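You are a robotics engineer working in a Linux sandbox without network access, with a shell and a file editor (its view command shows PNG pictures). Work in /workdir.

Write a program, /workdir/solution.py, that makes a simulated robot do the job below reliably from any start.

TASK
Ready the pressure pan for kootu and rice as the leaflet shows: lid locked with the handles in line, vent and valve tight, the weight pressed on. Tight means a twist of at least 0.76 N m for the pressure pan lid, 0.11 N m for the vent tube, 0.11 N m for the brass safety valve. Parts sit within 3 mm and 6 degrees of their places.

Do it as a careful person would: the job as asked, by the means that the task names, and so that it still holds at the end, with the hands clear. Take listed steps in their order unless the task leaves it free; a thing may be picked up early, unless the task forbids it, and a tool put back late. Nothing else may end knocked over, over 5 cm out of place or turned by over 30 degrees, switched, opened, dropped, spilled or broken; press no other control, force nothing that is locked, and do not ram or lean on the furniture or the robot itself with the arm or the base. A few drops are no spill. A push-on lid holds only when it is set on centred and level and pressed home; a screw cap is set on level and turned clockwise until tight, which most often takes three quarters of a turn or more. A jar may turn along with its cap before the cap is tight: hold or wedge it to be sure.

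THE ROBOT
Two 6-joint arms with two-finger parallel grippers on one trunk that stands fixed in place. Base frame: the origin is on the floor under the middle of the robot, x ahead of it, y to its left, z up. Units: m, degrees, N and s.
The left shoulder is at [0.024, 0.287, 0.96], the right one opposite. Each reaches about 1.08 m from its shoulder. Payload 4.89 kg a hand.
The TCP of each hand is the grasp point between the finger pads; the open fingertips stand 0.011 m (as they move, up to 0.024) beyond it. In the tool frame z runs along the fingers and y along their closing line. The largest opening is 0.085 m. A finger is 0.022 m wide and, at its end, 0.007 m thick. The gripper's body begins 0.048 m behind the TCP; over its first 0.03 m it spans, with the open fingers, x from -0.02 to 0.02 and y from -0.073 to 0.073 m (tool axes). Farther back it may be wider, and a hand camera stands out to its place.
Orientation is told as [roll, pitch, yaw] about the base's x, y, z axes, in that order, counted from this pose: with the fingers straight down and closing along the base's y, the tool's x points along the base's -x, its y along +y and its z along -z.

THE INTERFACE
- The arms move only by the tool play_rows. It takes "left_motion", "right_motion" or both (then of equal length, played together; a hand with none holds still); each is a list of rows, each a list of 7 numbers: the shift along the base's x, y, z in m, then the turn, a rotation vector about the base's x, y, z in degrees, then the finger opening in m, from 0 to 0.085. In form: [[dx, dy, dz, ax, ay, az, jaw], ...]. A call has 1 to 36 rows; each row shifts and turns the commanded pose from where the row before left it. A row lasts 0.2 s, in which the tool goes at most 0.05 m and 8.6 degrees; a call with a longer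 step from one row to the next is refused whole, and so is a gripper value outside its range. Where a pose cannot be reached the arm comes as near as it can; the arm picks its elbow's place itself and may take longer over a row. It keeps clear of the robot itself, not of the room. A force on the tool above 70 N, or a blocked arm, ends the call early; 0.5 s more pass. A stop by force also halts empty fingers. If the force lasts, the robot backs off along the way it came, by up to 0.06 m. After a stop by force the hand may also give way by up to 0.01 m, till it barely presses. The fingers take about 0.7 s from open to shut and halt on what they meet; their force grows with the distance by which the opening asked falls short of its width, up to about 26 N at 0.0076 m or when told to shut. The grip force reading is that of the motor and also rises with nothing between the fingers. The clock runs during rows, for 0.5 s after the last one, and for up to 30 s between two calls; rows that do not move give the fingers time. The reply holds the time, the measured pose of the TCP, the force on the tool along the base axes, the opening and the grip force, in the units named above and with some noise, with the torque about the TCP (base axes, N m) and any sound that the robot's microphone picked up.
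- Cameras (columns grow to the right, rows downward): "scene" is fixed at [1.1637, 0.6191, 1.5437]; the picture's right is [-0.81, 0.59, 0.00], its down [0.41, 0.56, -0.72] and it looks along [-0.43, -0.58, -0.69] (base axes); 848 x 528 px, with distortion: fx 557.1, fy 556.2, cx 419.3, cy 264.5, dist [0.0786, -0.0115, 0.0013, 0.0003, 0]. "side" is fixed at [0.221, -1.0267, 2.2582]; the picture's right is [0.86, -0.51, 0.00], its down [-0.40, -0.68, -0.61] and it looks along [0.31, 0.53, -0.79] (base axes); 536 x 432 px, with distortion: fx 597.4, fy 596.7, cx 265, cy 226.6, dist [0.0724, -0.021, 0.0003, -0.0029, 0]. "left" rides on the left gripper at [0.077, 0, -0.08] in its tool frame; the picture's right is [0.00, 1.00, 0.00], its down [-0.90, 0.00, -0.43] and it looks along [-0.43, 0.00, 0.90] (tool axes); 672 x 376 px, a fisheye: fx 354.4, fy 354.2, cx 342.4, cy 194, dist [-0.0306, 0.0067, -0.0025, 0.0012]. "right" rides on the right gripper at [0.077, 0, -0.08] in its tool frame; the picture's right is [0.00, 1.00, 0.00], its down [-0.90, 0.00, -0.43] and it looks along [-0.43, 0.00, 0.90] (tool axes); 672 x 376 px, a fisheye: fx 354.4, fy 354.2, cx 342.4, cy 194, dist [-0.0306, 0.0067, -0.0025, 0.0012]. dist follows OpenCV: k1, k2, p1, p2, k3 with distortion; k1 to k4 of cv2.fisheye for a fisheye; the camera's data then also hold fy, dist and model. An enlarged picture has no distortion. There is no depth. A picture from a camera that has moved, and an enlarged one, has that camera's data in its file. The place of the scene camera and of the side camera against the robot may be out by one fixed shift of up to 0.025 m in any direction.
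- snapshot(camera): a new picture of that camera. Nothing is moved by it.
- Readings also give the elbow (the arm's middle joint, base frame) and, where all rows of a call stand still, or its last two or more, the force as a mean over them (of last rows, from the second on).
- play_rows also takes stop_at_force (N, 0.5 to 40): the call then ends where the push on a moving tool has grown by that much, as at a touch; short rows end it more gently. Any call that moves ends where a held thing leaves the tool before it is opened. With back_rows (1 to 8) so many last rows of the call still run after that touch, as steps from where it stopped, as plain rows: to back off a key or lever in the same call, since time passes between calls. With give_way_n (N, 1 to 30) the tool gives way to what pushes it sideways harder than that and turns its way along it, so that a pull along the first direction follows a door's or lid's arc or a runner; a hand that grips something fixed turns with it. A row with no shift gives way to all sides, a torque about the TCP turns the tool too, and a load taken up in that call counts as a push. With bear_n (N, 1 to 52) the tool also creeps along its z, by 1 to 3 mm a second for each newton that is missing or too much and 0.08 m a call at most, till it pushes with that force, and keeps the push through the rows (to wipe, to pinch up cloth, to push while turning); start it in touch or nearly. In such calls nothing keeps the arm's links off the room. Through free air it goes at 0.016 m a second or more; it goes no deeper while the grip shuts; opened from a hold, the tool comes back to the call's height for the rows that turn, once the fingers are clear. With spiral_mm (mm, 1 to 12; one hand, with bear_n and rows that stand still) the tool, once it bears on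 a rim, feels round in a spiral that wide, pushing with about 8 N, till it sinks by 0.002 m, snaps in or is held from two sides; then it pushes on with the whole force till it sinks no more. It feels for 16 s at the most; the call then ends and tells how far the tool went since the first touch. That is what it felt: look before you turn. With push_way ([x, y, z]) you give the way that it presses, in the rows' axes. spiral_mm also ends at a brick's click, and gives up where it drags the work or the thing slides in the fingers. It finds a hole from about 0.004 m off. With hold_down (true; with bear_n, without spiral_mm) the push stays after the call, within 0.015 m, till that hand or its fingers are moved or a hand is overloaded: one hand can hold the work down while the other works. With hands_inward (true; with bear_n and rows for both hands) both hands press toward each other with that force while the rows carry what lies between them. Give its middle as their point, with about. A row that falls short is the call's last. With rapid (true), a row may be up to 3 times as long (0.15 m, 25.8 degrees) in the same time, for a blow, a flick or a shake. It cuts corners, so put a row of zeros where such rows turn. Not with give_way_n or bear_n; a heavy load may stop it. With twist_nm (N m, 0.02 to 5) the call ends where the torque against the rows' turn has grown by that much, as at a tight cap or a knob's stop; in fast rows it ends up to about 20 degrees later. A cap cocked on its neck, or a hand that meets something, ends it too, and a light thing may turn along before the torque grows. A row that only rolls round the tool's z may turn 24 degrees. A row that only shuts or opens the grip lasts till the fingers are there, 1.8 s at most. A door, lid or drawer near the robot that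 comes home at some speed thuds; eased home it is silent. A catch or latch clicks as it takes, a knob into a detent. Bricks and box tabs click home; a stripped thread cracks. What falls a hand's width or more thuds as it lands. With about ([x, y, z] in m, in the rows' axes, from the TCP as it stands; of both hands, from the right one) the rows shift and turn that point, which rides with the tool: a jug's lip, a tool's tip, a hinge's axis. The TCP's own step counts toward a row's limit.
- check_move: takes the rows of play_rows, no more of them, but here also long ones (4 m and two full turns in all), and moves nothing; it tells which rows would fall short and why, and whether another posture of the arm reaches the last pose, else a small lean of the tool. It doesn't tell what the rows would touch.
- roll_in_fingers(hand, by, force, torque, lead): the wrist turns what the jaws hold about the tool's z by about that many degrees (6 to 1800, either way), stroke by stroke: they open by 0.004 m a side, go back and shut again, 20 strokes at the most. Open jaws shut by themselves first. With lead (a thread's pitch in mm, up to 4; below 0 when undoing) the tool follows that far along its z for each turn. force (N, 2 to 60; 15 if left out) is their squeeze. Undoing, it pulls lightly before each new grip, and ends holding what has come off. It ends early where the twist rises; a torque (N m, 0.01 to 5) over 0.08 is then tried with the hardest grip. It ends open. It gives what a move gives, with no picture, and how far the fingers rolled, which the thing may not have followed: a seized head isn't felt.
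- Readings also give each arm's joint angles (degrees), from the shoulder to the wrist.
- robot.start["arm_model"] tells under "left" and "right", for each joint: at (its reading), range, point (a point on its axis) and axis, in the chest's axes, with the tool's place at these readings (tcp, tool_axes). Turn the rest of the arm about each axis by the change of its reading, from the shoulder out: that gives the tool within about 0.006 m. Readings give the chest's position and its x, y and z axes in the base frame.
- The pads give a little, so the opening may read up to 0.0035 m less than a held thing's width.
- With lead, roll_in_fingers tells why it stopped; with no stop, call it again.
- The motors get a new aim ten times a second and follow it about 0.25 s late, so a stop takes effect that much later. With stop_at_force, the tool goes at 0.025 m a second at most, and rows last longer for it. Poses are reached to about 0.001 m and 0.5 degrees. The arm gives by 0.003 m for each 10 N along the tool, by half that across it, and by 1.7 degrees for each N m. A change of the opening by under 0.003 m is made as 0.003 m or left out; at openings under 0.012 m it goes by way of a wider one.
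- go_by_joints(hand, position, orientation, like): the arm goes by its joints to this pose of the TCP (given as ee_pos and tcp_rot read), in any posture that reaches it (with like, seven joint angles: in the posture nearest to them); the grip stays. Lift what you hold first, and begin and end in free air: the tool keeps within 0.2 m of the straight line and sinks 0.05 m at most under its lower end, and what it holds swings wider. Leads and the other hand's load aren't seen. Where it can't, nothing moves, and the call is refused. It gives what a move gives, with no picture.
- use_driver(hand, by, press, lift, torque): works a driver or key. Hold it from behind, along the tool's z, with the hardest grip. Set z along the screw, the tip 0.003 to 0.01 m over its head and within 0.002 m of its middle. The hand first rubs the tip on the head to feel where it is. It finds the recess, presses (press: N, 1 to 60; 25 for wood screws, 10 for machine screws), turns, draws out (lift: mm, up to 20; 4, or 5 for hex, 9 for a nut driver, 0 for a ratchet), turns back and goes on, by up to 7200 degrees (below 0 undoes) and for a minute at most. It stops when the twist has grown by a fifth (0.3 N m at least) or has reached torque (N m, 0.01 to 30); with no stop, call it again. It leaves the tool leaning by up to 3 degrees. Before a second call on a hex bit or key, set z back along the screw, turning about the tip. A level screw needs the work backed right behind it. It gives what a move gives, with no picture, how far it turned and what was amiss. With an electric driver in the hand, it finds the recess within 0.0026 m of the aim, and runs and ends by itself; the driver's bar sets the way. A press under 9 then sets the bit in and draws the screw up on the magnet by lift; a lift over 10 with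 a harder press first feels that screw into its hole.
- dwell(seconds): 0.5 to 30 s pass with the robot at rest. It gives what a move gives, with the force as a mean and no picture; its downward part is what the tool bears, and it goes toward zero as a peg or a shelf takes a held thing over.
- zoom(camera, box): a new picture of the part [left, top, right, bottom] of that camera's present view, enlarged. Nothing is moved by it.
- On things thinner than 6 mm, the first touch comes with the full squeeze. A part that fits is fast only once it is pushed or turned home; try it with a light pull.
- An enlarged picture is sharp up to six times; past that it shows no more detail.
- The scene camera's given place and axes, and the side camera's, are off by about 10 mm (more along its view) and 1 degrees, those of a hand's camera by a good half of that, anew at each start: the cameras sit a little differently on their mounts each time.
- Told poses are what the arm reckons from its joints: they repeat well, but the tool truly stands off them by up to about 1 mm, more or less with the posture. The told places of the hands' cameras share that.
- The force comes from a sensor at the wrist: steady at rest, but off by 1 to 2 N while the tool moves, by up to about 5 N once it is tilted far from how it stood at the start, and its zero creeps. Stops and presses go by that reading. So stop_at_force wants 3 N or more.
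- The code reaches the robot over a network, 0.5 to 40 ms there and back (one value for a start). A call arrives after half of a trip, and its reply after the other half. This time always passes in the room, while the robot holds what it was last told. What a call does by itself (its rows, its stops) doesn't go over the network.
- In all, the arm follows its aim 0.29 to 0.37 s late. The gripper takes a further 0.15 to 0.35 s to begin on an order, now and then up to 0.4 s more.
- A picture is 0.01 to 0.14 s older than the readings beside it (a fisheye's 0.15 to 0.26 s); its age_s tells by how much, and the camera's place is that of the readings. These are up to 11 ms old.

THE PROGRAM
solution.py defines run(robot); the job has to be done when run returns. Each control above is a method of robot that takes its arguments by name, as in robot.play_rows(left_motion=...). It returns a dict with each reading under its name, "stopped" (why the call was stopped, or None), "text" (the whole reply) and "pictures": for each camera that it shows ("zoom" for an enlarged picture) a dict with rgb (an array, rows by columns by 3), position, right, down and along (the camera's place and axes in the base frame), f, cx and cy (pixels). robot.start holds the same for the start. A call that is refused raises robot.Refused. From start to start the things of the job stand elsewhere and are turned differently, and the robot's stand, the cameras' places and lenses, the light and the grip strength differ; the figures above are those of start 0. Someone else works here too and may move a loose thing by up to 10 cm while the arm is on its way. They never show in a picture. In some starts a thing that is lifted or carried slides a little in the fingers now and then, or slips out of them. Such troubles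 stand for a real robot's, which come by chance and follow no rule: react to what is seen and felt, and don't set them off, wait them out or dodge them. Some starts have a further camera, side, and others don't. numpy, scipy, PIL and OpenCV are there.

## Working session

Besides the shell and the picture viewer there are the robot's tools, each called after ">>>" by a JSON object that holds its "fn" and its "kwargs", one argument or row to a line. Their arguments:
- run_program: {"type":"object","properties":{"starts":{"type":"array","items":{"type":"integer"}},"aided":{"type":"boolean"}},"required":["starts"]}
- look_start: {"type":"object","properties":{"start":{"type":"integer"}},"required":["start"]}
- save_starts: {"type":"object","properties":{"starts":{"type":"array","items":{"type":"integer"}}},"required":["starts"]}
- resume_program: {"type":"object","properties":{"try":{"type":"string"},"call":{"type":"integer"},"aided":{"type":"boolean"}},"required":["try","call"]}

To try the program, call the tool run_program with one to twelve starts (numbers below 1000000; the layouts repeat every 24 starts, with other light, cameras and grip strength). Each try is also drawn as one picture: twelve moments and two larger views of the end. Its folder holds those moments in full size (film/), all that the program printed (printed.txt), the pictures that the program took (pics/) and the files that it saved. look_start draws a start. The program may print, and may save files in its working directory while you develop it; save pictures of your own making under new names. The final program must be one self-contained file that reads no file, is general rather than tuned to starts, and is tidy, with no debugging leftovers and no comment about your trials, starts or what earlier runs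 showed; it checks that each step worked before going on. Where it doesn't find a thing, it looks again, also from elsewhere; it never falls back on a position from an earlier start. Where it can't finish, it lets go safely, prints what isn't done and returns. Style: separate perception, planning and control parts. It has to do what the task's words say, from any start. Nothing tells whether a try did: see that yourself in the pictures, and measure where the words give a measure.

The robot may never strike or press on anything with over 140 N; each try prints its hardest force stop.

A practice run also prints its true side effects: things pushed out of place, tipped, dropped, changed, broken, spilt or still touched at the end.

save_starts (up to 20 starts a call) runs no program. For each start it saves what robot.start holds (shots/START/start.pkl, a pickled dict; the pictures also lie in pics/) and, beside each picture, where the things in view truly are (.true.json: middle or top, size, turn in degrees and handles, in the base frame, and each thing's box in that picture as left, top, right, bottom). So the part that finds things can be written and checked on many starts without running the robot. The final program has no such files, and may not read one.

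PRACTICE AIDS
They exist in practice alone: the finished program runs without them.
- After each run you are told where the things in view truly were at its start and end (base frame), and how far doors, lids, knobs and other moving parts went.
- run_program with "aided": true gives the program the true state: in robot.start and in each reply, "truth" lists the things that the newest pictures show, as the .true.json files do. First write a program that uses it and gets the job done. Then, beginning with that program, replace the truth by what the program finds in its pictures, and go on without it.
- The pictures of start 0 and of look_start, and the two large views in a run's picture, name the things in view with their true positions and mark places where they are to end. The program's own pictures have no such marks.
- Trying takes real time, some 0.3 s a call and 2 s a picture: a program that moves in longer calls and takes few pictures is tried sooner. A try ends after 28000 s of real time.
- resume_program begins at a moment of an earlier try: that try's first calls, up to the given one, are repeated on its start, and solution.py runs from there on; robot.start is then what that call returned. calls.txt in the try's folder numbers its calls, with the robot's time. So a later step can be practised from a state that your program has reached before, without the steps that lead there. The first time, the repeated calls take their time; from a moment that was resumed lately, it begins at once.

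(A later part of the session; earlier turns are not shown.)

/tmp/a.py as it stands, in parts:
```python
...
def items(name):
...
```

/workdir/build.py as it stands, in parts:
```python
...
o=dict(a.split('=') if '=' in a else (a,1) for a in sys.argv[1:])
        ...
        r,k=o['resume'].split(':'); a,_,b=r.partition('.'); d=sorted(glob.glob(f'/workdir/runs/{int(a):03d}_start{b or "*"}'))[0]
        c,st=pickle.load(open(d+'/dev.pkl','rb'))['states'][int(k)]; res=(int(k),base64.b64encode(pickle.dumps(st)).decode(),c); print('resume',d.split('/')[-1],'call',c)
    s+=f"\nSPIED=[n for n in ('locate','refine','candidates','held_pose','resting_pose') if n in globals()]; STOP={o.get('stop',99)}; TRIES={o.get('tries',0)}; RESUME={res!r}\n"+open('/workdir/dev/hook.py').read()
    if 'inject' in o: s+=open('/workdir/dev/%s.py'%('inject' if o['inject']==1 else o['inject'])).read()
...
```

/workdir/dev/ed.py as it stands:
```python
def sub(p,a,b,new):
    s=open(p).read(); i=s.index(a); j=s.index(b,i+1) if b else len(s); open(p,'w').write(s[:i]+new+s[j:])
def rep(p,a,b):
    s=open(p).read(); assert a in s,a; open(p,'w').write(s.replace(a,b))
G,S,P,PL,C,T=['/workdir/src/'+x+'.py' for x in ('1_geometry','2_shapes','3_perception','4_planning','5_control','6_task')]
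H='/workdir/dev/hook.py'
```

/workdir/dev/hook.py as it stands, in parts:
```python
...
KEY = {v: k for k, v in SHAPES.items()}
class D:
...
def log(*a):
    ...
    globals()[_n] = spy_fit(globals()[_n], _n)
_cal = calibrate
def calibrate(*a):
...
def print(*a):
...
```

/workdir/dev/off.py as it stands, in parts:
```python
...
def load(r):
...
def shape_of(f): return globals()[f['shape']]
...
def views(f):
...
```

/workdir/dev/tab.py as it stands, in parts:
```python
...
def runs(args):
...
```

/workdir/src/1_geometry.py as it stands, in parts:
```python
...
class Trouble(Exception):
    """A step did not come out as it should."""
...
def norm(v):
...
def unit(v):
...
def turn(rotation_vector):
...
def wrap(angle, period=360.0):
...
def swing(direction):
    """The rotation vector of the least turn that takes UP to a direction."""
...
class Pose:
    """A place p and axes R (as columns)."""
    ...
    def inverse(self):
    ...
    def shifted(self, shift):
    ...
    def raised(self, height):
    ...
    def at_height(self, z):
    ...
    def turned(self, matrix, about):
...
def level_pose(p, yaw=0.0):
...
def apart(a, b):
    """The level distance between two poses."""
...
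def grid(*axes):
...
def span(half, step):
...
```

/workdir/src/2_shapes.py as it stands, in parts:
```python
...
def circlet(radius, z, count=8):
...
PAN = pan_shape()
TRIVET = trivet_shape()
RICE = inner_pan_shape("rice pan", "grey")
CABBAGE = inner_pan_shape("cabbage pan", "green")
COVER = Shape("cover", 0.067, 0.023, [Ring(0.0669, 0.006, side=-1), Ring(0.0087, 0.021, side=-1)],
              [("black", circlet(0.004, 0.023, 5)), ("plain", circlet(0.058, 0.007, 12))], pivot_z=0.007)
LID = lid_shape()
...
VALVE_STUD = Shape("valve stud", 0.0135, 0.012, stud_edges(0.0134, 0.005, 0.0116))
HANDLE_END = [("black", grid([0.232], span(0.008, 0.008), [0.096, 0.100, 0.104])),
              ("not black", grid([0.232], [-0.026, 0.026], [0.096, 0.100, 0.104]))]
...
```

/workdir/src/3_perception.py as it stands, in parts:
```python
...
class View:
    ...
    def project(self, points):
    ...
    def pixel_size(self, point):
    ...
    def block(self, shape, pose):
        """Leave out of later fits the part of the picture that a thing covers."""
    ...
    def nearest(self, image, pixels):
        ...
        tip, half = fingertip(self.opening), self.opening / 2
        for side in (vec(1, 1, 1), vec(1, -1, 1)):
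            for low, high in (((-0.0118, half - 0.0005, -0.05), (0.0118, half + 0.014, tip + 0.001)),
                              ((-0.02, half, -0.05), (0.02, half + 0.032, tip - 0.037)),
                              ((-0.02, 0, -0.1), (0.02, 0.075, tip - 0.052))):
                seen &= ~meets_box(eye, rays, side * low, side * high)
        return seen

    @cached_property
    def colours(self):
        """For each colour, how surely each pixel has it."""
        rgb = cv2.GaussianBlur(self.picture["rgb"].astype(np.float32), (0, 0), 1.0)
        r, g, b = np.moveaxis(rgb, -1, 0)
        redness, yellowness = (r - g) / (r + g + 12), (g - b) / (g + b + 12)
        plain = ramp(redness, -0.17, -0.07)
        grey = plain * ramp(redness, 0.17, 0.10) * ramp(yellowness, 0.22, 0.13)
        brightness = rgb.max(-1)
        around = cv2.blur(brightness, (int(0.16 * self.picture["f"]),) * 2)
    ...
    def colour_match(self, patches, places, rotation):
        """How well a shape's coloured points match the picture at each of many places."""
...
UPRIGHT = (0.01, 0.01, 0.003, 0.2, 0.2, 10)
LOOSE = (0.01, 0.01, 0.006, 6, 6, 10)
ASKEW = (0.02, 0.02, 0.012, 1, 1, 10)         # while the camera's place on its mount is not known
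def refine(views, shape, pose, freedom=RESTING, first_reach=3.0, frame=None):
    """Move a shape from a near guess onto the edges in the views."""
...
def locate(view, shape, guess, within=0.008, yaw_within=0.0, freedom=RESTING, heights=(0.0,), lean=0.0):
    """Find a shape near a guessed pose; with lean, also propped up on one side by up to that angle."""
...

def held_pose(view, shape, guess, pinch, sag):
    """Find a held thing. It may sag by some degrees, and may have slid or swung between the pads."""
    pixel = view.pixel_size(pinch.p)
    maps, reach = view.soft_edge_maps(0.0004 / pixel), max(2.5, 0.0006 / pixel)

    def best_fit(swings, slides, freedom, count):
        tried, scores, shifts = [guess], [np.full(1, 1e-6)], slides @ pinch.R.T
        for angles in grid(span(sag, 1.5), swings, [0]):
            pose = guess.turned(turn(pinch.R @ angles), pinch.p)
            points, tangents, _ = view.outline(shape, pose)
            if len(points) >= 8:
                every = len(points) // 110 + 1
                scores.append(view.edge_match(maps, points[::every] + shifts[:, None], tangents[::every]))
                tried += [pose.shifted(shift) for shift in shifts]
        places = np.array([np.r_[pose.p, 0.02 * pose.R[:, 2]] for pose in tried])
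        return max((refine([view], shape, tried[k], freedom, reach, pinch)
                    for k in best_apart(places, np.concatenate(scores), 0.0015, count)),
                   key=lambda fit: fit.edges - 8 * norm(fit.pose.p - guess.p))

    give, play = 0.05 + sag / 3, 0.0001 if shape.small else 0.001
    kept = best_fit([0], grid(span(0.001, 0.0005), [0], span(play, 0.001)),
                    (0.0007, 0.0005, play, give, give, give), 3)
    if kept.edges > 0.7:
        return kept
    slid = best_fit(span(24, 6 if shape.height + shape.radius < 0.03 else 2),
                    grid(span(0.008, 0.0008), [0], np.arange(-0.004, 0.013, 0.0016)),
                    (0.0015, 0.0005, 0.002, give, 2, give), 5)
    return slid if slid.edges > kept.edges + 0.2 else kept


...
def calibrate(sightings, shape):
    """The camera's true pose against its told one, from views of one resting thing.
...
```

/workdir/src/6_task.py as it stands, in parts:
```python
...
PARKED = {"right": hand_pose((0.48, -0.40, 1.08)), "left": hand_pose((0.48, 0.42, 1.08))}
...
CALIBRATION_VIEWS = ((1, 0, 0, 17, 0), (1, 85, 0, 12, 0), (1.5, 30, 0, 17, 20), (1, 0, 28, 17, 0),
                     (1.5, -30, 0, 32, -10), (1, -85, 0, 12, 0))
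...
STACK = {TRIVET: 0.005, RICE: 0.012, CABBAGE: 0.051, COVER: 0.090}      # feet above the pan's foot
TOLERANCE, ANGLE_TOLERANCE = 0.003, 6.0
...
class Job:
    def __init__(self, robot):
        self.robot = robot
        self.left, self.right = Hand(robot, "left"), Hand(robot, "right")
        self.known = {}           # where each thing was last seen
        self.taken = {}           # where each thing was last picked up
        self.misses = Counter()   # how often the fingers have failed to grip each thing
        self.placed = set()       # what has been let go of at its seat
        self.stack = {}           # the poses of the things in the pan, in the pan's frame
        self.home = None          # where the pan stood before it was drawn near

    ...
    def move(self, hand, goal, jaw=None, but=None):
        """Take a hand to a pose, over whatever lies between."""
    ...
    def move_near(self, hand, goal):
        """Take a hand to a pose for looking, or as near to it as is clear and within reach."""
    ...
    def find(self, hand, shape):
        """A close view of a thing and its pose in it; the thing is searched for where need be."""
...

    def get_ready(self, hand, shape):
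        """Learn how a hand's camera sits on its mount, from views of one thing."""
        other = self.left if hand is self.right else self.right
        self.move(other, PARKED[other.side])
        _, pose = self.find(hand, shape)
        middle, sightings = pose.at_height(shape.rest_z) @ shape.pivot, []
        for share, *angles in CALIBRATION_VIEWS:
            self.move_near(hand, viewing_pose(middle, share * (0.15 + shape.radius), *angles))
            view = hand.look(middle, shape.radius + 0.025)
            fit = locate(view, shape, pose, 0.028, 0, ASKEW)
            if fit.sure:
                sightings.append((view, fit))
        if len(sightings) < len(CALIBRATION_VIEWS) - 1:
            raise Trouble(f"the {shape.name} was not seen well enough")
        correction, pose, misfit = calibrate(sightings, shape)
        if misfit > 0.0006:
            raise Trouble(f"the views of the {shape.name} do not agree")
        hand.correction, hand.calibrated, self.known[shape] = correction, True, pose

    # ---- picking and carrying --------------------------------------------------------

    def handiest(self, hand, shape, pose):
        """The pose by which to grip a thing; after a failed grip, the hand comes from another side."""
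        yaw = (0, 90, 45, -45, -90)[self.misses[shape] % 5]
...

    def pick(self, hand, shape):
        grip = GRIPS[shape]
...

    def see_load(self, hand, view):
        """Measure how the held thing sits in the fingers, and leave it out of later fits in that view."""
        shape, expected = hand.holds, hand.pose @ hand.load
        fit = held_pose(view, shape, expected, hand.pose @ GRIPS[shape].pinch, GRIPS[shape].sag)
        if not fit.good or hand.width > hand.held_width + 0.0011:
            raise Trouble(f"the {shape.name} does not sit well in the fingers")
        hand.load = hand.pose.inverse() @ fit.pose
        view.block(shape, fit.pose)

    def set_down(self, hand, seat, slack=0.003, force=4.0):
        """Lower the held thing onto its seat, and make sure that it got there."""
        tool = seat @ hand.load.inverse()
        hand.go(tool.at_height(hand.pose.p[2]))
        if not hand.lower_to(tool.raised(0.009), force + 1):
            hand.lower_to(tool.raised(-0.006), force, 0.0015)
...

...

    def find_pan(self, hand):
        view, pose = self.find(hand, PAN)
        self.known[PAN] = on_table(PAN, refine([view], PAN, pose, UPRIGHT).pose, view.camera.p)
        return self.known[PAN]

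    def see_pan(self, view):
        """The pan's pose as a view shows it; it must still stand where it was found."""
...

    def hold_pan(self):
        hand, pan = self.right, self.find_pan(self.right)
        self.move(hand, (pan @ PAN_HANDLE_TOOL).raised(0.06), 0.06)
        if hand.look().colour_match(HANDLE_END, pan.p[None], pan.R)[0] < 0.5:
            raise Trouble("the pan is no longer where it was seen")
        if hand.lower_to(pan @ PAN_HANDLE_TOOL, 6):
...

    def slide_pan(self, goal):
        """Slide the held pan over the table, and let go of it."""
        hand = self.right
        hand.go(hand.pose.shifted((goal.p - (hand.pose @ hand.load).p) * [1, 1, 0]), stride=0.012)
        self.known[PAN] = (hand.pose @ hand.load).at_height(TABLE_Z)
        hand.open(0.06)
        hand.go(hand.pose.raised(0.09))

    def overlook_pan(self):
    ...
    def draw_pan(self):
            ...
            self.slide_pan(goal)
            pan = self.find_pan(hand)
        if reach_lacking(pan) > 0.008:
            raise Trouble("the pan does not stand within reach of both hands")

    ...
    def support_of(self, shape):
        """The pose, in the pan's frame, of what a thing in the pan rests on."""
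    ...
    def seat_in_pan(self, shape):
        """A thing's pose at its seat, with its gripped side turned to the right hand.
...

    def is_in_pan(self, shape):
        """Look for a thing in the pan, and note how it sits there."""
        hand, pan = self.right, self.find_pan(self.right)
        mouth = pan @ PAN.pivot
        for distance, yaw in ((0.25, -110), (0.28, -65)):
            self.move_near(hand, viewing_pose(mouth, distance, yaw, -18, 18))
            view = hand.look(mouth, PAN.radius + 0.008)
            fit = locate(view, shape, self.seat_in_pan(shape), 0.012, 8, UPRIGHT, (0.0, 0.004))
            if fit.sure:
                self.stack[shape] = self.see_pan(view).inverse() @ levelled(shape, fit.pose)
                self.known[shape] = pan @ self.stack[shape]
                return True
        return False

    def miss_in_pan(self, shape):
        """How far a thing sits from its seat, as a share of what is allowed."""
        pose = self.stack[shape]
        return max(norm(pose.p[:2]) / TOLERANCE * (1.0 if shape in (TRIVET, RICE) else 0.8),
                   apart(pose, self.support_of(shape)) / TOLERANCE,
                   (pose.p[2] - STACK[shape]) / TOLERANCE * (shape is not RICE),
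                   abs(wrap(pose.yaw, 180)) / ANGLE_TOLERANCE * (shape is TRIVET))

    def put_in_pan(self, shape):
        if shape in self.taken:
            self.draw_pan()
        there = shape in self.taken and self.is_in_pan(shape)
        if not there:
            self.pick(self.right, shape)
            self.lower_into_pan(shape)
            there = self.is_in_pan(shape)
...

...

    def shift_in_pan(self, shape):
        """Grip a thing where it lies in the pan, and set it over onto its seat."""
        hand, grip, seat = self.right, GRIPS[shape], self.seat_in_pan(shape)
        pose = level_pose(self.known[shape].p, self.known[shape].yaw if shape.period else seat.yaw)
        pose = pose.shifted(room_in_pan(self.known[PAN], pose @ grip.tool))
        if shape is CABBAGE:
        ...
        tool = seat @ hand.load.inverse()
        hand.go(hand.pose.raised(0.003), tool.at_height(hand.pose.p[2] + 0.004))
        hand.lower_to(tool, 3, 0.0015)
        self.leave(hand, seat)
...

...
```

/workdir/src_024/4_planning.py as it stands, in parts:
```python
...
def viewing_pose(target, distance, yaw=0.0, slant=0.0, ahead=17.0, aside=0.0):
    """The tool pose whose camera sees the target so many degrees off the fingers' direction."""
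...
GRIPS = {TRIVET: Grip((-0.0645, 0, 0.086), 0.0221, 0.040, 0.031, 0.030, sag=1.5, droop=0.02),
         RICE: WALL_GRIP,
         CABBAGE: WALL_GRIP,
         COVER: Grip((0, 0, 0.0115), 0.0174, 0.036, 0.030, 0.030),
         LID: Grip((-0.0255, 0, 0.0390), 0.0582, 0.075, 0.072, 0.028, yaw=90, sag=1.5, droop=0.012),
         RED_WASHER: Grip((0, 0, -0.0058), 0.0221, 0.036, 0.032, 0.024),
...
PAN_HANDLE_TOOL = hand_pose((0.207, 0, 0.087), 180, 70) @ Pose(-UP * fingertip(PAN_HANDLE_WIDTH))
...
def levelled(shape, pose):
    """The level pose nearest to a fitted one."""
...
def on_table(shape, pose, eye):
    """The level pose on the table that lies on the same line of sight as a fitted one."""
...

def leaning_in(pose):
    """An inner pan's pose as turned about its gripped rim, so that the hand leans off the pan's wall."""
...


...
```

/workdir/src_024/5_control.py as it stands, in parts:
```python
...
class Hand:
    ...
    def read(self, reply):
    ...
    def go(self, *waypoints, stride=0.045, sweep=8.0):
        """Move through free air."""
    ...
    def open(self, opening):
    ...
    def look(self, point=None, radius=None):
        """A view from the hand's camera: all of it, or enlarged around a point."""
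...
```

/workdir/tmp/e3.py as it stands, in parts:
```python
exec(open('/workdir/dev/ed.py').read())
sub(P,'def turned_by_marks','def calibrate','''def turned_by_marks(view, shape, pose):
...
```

View /workdir/tmp/a.png

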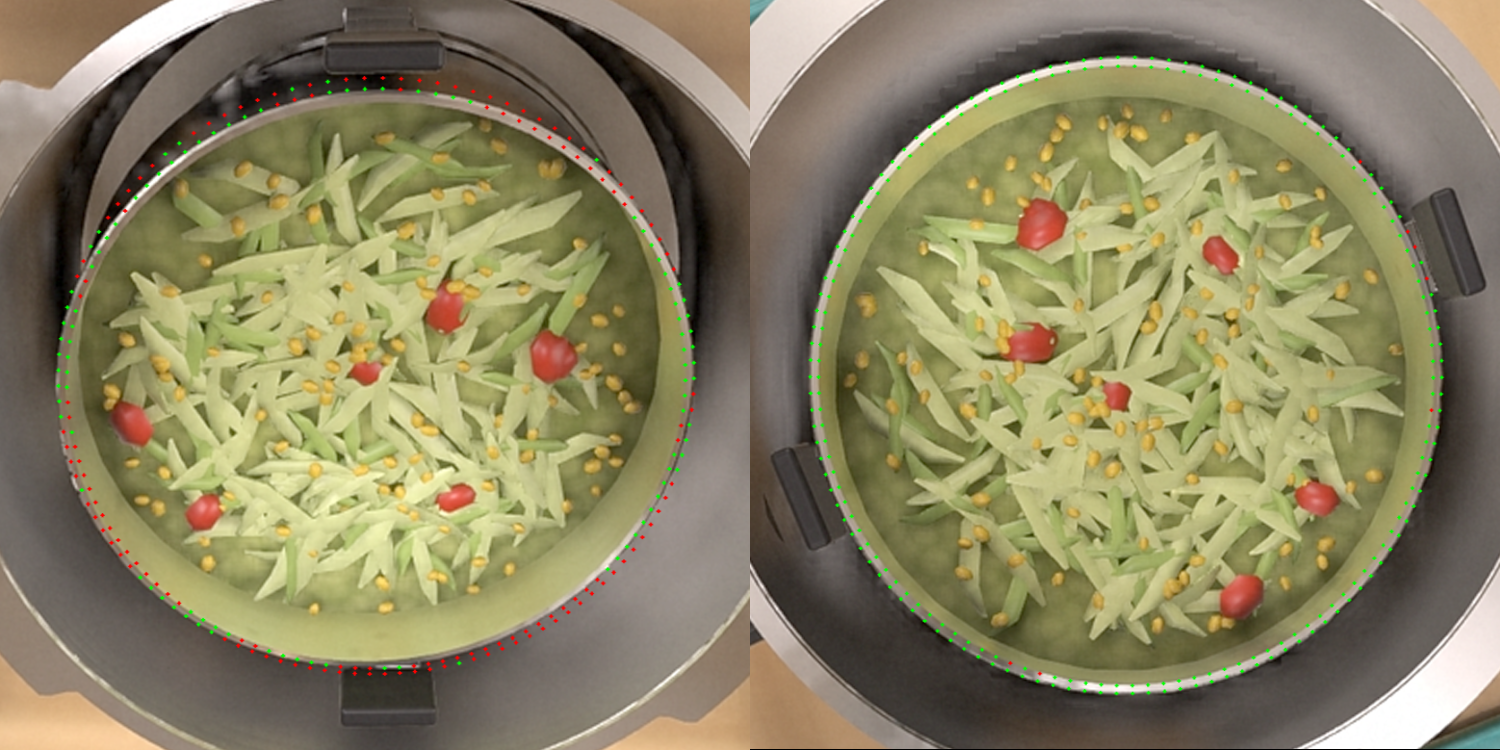

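```bash
cd /workdir && python3 dev/tab.py see_load VALVE 24 25 26 | awk '{print}' | grep -v 'dg \[ *-\?0\.[0-9]* *-\?0\.[0-9]* *-\?0\.[0-9]* *\]' | cut -c1-140; cat > tmp/e4.py <<'E'
exec(open('/workdir/dev/ed.py').read())
rep(P,'def held_pose(','''def leaning_pose(views, shape, pose):
    """Fit a thing seen from two sides; it is taken to lean only where that fits clearly better."""
    pivot = pose @ shape.pivot
    reach = 0.003 / views[0].pixel_size(pivot)
    level = refine(views, shape, pose, UPRIGHT, reach / 2)
    leaning = max((refine(views, shape, pose.turned(turn(lean), pivot), LOOSE, reach)
                   for lean in circlet(6, 0)), key=lambda fit: fit.edges)
    return (leaning if leaning.edges > level.edges + 0.08 else level).pose


def held_pose(''')
rep(P,'''    @cached_property
    def gradients(self):''','''    def brightness(self, points):
        return np.median(self.nearest(self.picture["rgb"], self.project(points)).max(-1))

    @cached_property
    def gradients(self):''')
sub(S,'HANDLE_END = ','SEATS = ','''HANDLE_END = grid([0.232], span(0.008, 0.004), [0.096, 0.100, 0.104])
BESIDE_HANDLE_END = grid([0.232], [-0.027, -0.023, 0.023, 0.027], [0.096, 0.100, 0.104])
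''')
sub(T,'    def find_pan','    def see_pan','''    def find_pan(self, hand):
        view, pose = self.find(hand, PAN)
        self.known[PAN] = on_table(PAN, refine([view], PAN, pose, UPRIGHT).pose, view.camera.p)
        return view, self.known[PAN]

''')
rep(T,'''        hand, pan = self.right, self.find_pan(self.right)
        self.move(hand, (pan @ PAN_HANDLE_TOOL).raised(0.06), 0.06)
        if hand.look().colour_match(HANDLE_END, pan.p[None], pan.R)[0] < 0.5:
''','''        hand = self.right
        _, pan = self.find_pan(hand)
        self.move(hand, (pan @ PAN_HANDLE_TOOL).raised(0.06), 0.06)
        view = hand.look()
        if view.brightness(pan @ HANDLE_END) > 0.6 * view.brightness(pan @ BESIDE_HANDLE_END):
''')
rep(T,'''        hand, pan = self.right, self.find_pan(self.right)
        self.move_near(hand, viewing_pose(pan.p - [0.17''','''        hand = self.right
        _, pan = self.find_pan(hand)
        self.move_near(hand, viewing_pose(pan.p - [0.17''')
rep(T,'            pan = self.find_pan(hand)\n        if reach_lacking','            _, pan = self.find_pan(hand)\n        if reach_lacking')
rep(T,'            pan = self.find_pan(hand)\n            self.pick(hand, LID)','            _, pan = self.find_pan(hand)\n            self.pick(hand, LID)')
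sub(T,'    def is_in_pan','    def put_in_pan','''    def is_in_pan(self, shape):
        """Look for a thing in the pan, and note how it sits there."""
        hand = self.right
        aslant, pan = self.find_pan(hand)
        mouth = pan @ PAN.pivot
        for distance, yaw in ((0.25, -110), (0.28, -65)):
            self.move_near(hand, viewing_pose(mouth, distance, yaw, -18, 18))
            above = hand.look(mouth, PAN.radius + 0.008)
            fit = locate(above, shape, self.seat_in_pan(shape), 0.012, 8, UPRIGHT, (0.0, 0.004))
            if fit.sure:
                pose, around = fit.pose, self.see_pan(above)
                if shape in (CABBAGE, COVER):
                    pose = leaning_pose([aslant, above], shape, pose)
                    around = levelled(PAN, refine([aslant, above], PAN, around, UPRIGHT).pose)
                self.stack[shape] = around.inverse() @ levelled(shape, pose)
                self.known[shape] = pan @ around.inverse() @ pose
                return True
        return False

    def miss_in_pan(self, shape):
        """How far a thing sits from its seat, as a share of what is allowed."""
        pose = self.stack[shape]
        proud = 0.0 if shape is RICE else max(0.0, pose.p[2] - STACK[shape])
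        return max(norm(pose.p[:2]) / TOLERANCE * (1.0 if shape in (TRIVET, RICE) else 0.8),
                   np.hypot(apart(pose, self.support_of(shape)), 1.3 * proud) / TOLERANCE,
                   1.2 * self.known[shape].tilt / ANGLE_TOLERANCE,
                   abs(wrap(pose.yaw, 180)) / ANGLE_TOLERANCE * (shape is TRIVET))

''')
sub(T,'    def shift_in_pan','        pose = pose.shifted(room_in_pan','''    def shift_in_pan(self, shape):
        """Grip a thing where it lies in the pan, and set it over onto its seat."""
        hand, grip, seat, lying = self.right, GRIPS[shape], self.seat_in_pan(shape), self.known[shape]
        pose = as_gripped(grip, lying if shape.period else lying @ level_pose([0, 0, 0], seat.yaw - lying.yaw))
''')
rep(T,'''        hand.go(hand.pose.raised(0.003), tool.at_height(hand.pose.p[2] + 0.004))
''','''        clear = max(hand.pose.p[2], tool.p[2]) + 0.0035 + shape.radius * np.radians(lying.tilt)
        hand.go(hand.pose.at_height(clear), tool.at_height(clear))
''')
rep(PL,'def leaning_in(','''def as_gripped(grip, pose):
    """The pose that a leaning thing takes between fingers that close along a level line."""
    closing = pose.R @ grip.tool.R[:, 1]
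    righting = np.degrees(np.cross(closing, unit(closing * [1, 1, 0])))
    return pose.turned(turn(righting), (pose @ grip.tool @ grip.pinch).p)


def leaning_in(''')
rep(T,'''        if not fit.good or hand.width > hand.held_width + 0.0011:
            raise Trouble(f"the {shape.name} does not sit well in the fingers")
''','''        if not fit.good or hand.width > hand.held_width + 0.0011:
            raise Trouble(f"the {shape.name} does not sit well in the fingers")
''')
sub(T,'    def see_load','    def set_down','''    def see_load(self, hand, view):
        """Measure how the held thing sits in the fingers, and leave it out of later fits in that view."""
        shape, expected = hand.holds, hand.pose @ hand.load
        fit = held_pose(view, shape, expected, hand.pose @ GRIPS[shape].pinch, GRIPS[shape].sag)
        if not fit.good:
            raise Trouble(f"the {shape.name} is not seen well in the fingers")
        hand.load = hand.pose.inverse() @ fit.pose
        play = (0.004 if shape.small else 0.009) * (1 + self.regrips[shape] / 2)
        if norm(fit.pose.p - expected.p) > play or hand.width > hand.held_width + 0.0011:
            self.regrips[shape] += 1
            raise Trouble(f"the {shape.name} has slid in the fingers")
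        view.block(shape, fit.pose)

''')
rep(T,'''        self.placed = set() ''','''        self.regrips = Counter()  # how often each thing has slid so far that it was gripped anew
        self.placed = set() ''')
sub(T,'    def get_ready','    # ---- picking','''    def get_ready(self, hand, shape):
        """Learn how a hand's camera sits on its mount, from views of one thing."""
        other = self.left if hand is self.right else self.right
        self.move(other, PARKED[other.side])
        hand.correction, sightings, misfit = Pose([0, 0, 0]), [], 0.0
        _, pose = self.find(hand, shape)
        for share, *angles in CALIBRATION_VIEWS:
            middle = pose.at_height(shape.rest_z) @ shape.pivot
            self.move_near(hand, viewing_pose(middle, share * (0.15 + shape.radius), *angles))
            view = hand.look(middle, shape.radius + 0.025)
            fit = locate(view, shape, pose, 0.028, 0, ASKEW, span(0.007, 0.007))
            if fit.sure:
                sightings.append((view, fit))
                hand.correction, pose, misfit = calibrate(sightings, shape)
        if len(sightings) < len(CALIBRATION_VIEWS) - 1:
            raise Trouble(f"the {shape.name} was not seen well enough")
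        if misfit > 0.0006:
            raise Trouble(f"the views of the {shape.name} do not agree")
        hand.calibrated, self.known[shape] = True, pose

''')
s=open('/workdir/build.py').read().replace("res=(int(k),","res=(int(o.get('from',k)),"); open('/workdir/build.py','w').write(s)
rep('/workdir/build.py',"'resting_pose')","'resting_pose')")
rep(H,"_cal = calibrate","""_lp = leaning_pose
def leaning_pose(v, s, p):
    D.depth += 1; r = _lp(v, s, p); D.depth -= 1; log('   LEAN', KEY[s], r.p * 1000, swing(r.R[:, 2])); return r
_cal = calibrate""")
E
python3 tmp/e4.py; cat > dev/st6.py <<'E'
from tab import *
from collections import defaultdict
R=defaultdict(list)
for r in runs(sys.argv[1:]):
    F=load(r)
    for i,f in enumerate(F):
        if f['who'] in('is_in_pan','look_into_pan') and f['truth'] and f['e']>.5 and F[i-1]['shape']=='PAN' and i+1<len(F) and f['shape'] in('CABBAGE','COVER'):
            s=shape_of(f); vs=[views(F[i-1])[0],views(f)[0]]
            g=leaning_pose(vs,s,f['pose']); pan=levelled(PAN,refine(vs,PAN,F[i+1]['pose'],UPRIGHT).pose)
            R[f['shape']].append((g.tilt,(levelled(s,g).p-f['truth'].p-(pan.p-F[i+1]['truth'].p))*1e3,f['id']))
for k,v in R.items():
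    print(k,len(v),'tilt',' '.join('%.1f(%s)'%(x[0],x[-1]) for x in sorted(v,key=lambda x:x[0])[-5:]))
    a=np.array([x[1] for x in v]); print('    err mean',a.mean(0),'sd',a.std(0),'max',abs(a).max(0))
E
python3 dev/st6.py 24 25 26; ./build.py resume=26.137:5 from=4 stop=6
```

```text
24.48#143 see_load VALVE e0.71 c0.89 t0.3 p [823 -17 913] dg [1.  0.5 0. ] err [0.5 0.6 0.7]
25.109#130 see_load VALVE e0.80 c0.75 t1.0 p [846  26 908] dg [ 0.6  0.5 -3.3] err [ 0.2 -0.3 -1. ]
25.112#144 see_load VALVE e0.75 c0.83 t0.8 p [829  11 910] dg [-0.3 -0.  -2.4] err [-0.9 -0.1  0.7]
25.69#140 see_load VALVE e0.75 c0.90 t1.0 p [849  22 908] dg [ 0.3  0.3 -3. ] err [0.3 1.1 0. ]
26.137#120 see_load VALVE e0.74 c0.90 t0.2 p [858  47 910] dg [-0.1  0.1 -3. ] err [-0.5 -0.3  2.1]
26.139#124 see_load VALVE e0.75 c0.85 t0.6 p [841  11 909] dg [-0.4  0.5 -3. ] err [-0.2 -0.5 -0.4]
CABBAGE 36 tilt 0.1(24.52#54) 0.2(25.70#52) 0.2(25.106#52) 0.2(24.60#67) 5.1(26.137#48)
    err mean [ 0.24  0.06 -0.47] sd [0.46 0.53 0.13] max [1.85 1.89 0.69]
COVER 34 tilt 0.2(26.120#73) 0.2(25.111#69) 0.3(26.138#70) 0.8(26.143#63) 4.9(26.137#57)
    err mean [ 0.35  0.1  -0.24] sd [0.44 0.57 0.19] max [1.36 1.22 0.57]
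resume 026_start137 call 89
```

```bash
cd /workdir && ls && wc -l src/* && cat build.py && cat lg.sh
```

```text
build.py
dev
last.sh
lg.sh
mont.py
pics
runs
shots
solution.py
src
src_017
src_024
start0
tmp
  137 src/1_geometry.py
  190 src/2_shapes.py
  379 src/3_perception.py
  217 src/4_planning.py
  136 src/5_control.py
  630 src/6_task.py
 1689 total
#!/usr/bin/env python3
"""build.py [final] [stop=N] [tries=N] [resume=RUN:STEP]"""
import sys,glob,pickle,base64
o=dict(a.split('=') if '=' in a else (a,1) for a in sys.argv[1:])
s=''.join(open(f).read().rstrip('\n')+'\n\n\n' for f in sorted(glob.glob('/workdir/src/*.py'))).rstrip('\n')+'\n'
if 'final' not in o:
    res=None
    if 'resume' in o:
        r,k=o['resume'].split(':'); a,_,b=r.partition('.'); d=sorted(glob.glob(f'/workdir/runs/{int(a):03d}_start{b or "*"}'))[0]
        c,st=pickle.load(open(d+'/dev.pkl','rb'))['states'][int(k)]; res=(int(o.get('from',k)),base64.b64encode(pickle.dumps(st)).decode(),c); print('resume',d.split('/')[-1],'call',c)
    s+=f"\nSPIED=[n for n in ('locate','refine','candidates','held_pose','resting_pose') if n in globals()]; STOP={o.get('stop',99)}; TRIES={o.get('tries',0)}; RESUME={res!r}\n"+open('/workdir/dev/hook.py').read()
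    if 'inject' in o: s+=open('/workdir/dev/%s.py'%('inject' if o['inject']==1 else o['inject'])).read()
open('/workdir/solution.py','w').write(s); compile(s,'s','exec')
#!/bin/bash
# lg.sh RUN [fromstep] [tostep]  : compact log
a=${1%%.*}; b=${1#*.}; [ "$a" = "$1" ] && b="*"; d=$(ls -d runs/$(printf %03d $a)_start$b | head -1)
awk -v a=${2:-0} -v b=${3:-${2:-99}} '/==== STEP/{s=$5} s>=a && s<=b' $d/log.txt | { [ -z "$ALL" ] && grep -v -e candidates -e 'go<move' || cat; } | sed -E 's/ +/ /g; s/\[ /[/g; s/ \]/]/g; s/\. / /g; s/\.\]/]/g; s/stop_at_force/sf/; s/'"'"'//g' | { [ -z "$TQ" ] && sed -E 's/ T \[[^]]*\]//' || cat; }
```

>>> {"fn": "resume_program", "kwargs": {
  "try": "026_start137",
  "call": 89,
  "aided": true
}}

```text
start 137: the program ran to its end; ended at 876 s after 289 calls; force stops 0; side effects: none; picture: runs/027_start137/film.png
truly, at the start (base frame, m): pressure pan middle [0.799, 0.044, 0.796], turned -177.0 degrees; lifting trivet middle [0.714, -0.189, 0.794], turned -87.0 degrees; rice pan middle [0.715, -0.387, 0.766], turned -87.0 degrees; cabbage pan middle [0.888, -0.198, 0.766], turned -87.0 degrees; flat pan cover middle [0.887, -0.378, 0.755], turned -87.0 degrees; red washer middle [0.688, 0.502, 0.754], turned -88.0 degrees; black washer middle [0.693, 0.362, 0.754], turned -88.0 degrees; pressure pan lid middle [0.853, 0.368, 0.769], turned -88.0 degrees; vent tube middle [0.691, 0.432, 0.765], turned -88.0 degrees; brass safety valve middle [0.695, 0.292, 0.752], turned -88.0 degrees; small whistle weight middle [0.698, 0.222, 0.767], turned -88.0 degrees; teal tray middle [0.797, -0.283, 0.746], turned -87.0 degrees
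truly, at the end (base frame, m): pressure pan middle [0.745, 0.041, 0.796], turned -179.0 degrees; lifting trivet middle [0.811, 0.044, 0.795], turned 2.0 degrees; rice pan middle [0.811, 0.046, 0.774], turned -84.0 degrees; cabbage pan middle [0.813, 0.042, 0.815], turned -79.0 degrees; flat pan cover middle [0.887, -0.378, 0.755], turned -87.0 degrees; red washer middle [0.688, 0.502, 0.754], turned -88.0 degrees; black washer middle [0.693, 0.362, 0.754], turned -88.0 degrees; pressure pan lid middle [0.853, 0.368, 0.769], turned -88.0 degrees; vent tube middle [0.691, 0.432, 0.765], turned -88.0 degrees; brass safety valve middle [0.695, 0.292, 0.752], turned -88.0 degrees; small whistle weight middle [0.698, 0.222, 0.767], turned -88.0 degrees
4@147: Trouble: the cabbage pan does not sit in its place.
4@204: Trouble: the cabbage pan does not sit in its place.
4@261: Trouble: the cabbage pan does not sit in its place.
4@318: Trouble: the cabbage pan does not sit in its place.
4@375: Trouble: the cabbage pan does not sit in its place.
4@378: Stopped, since the cabbage pan does not sit in its place. Not done: the cabbage pan on the rice pan; the cover | calls 378 pics 62 674s
```

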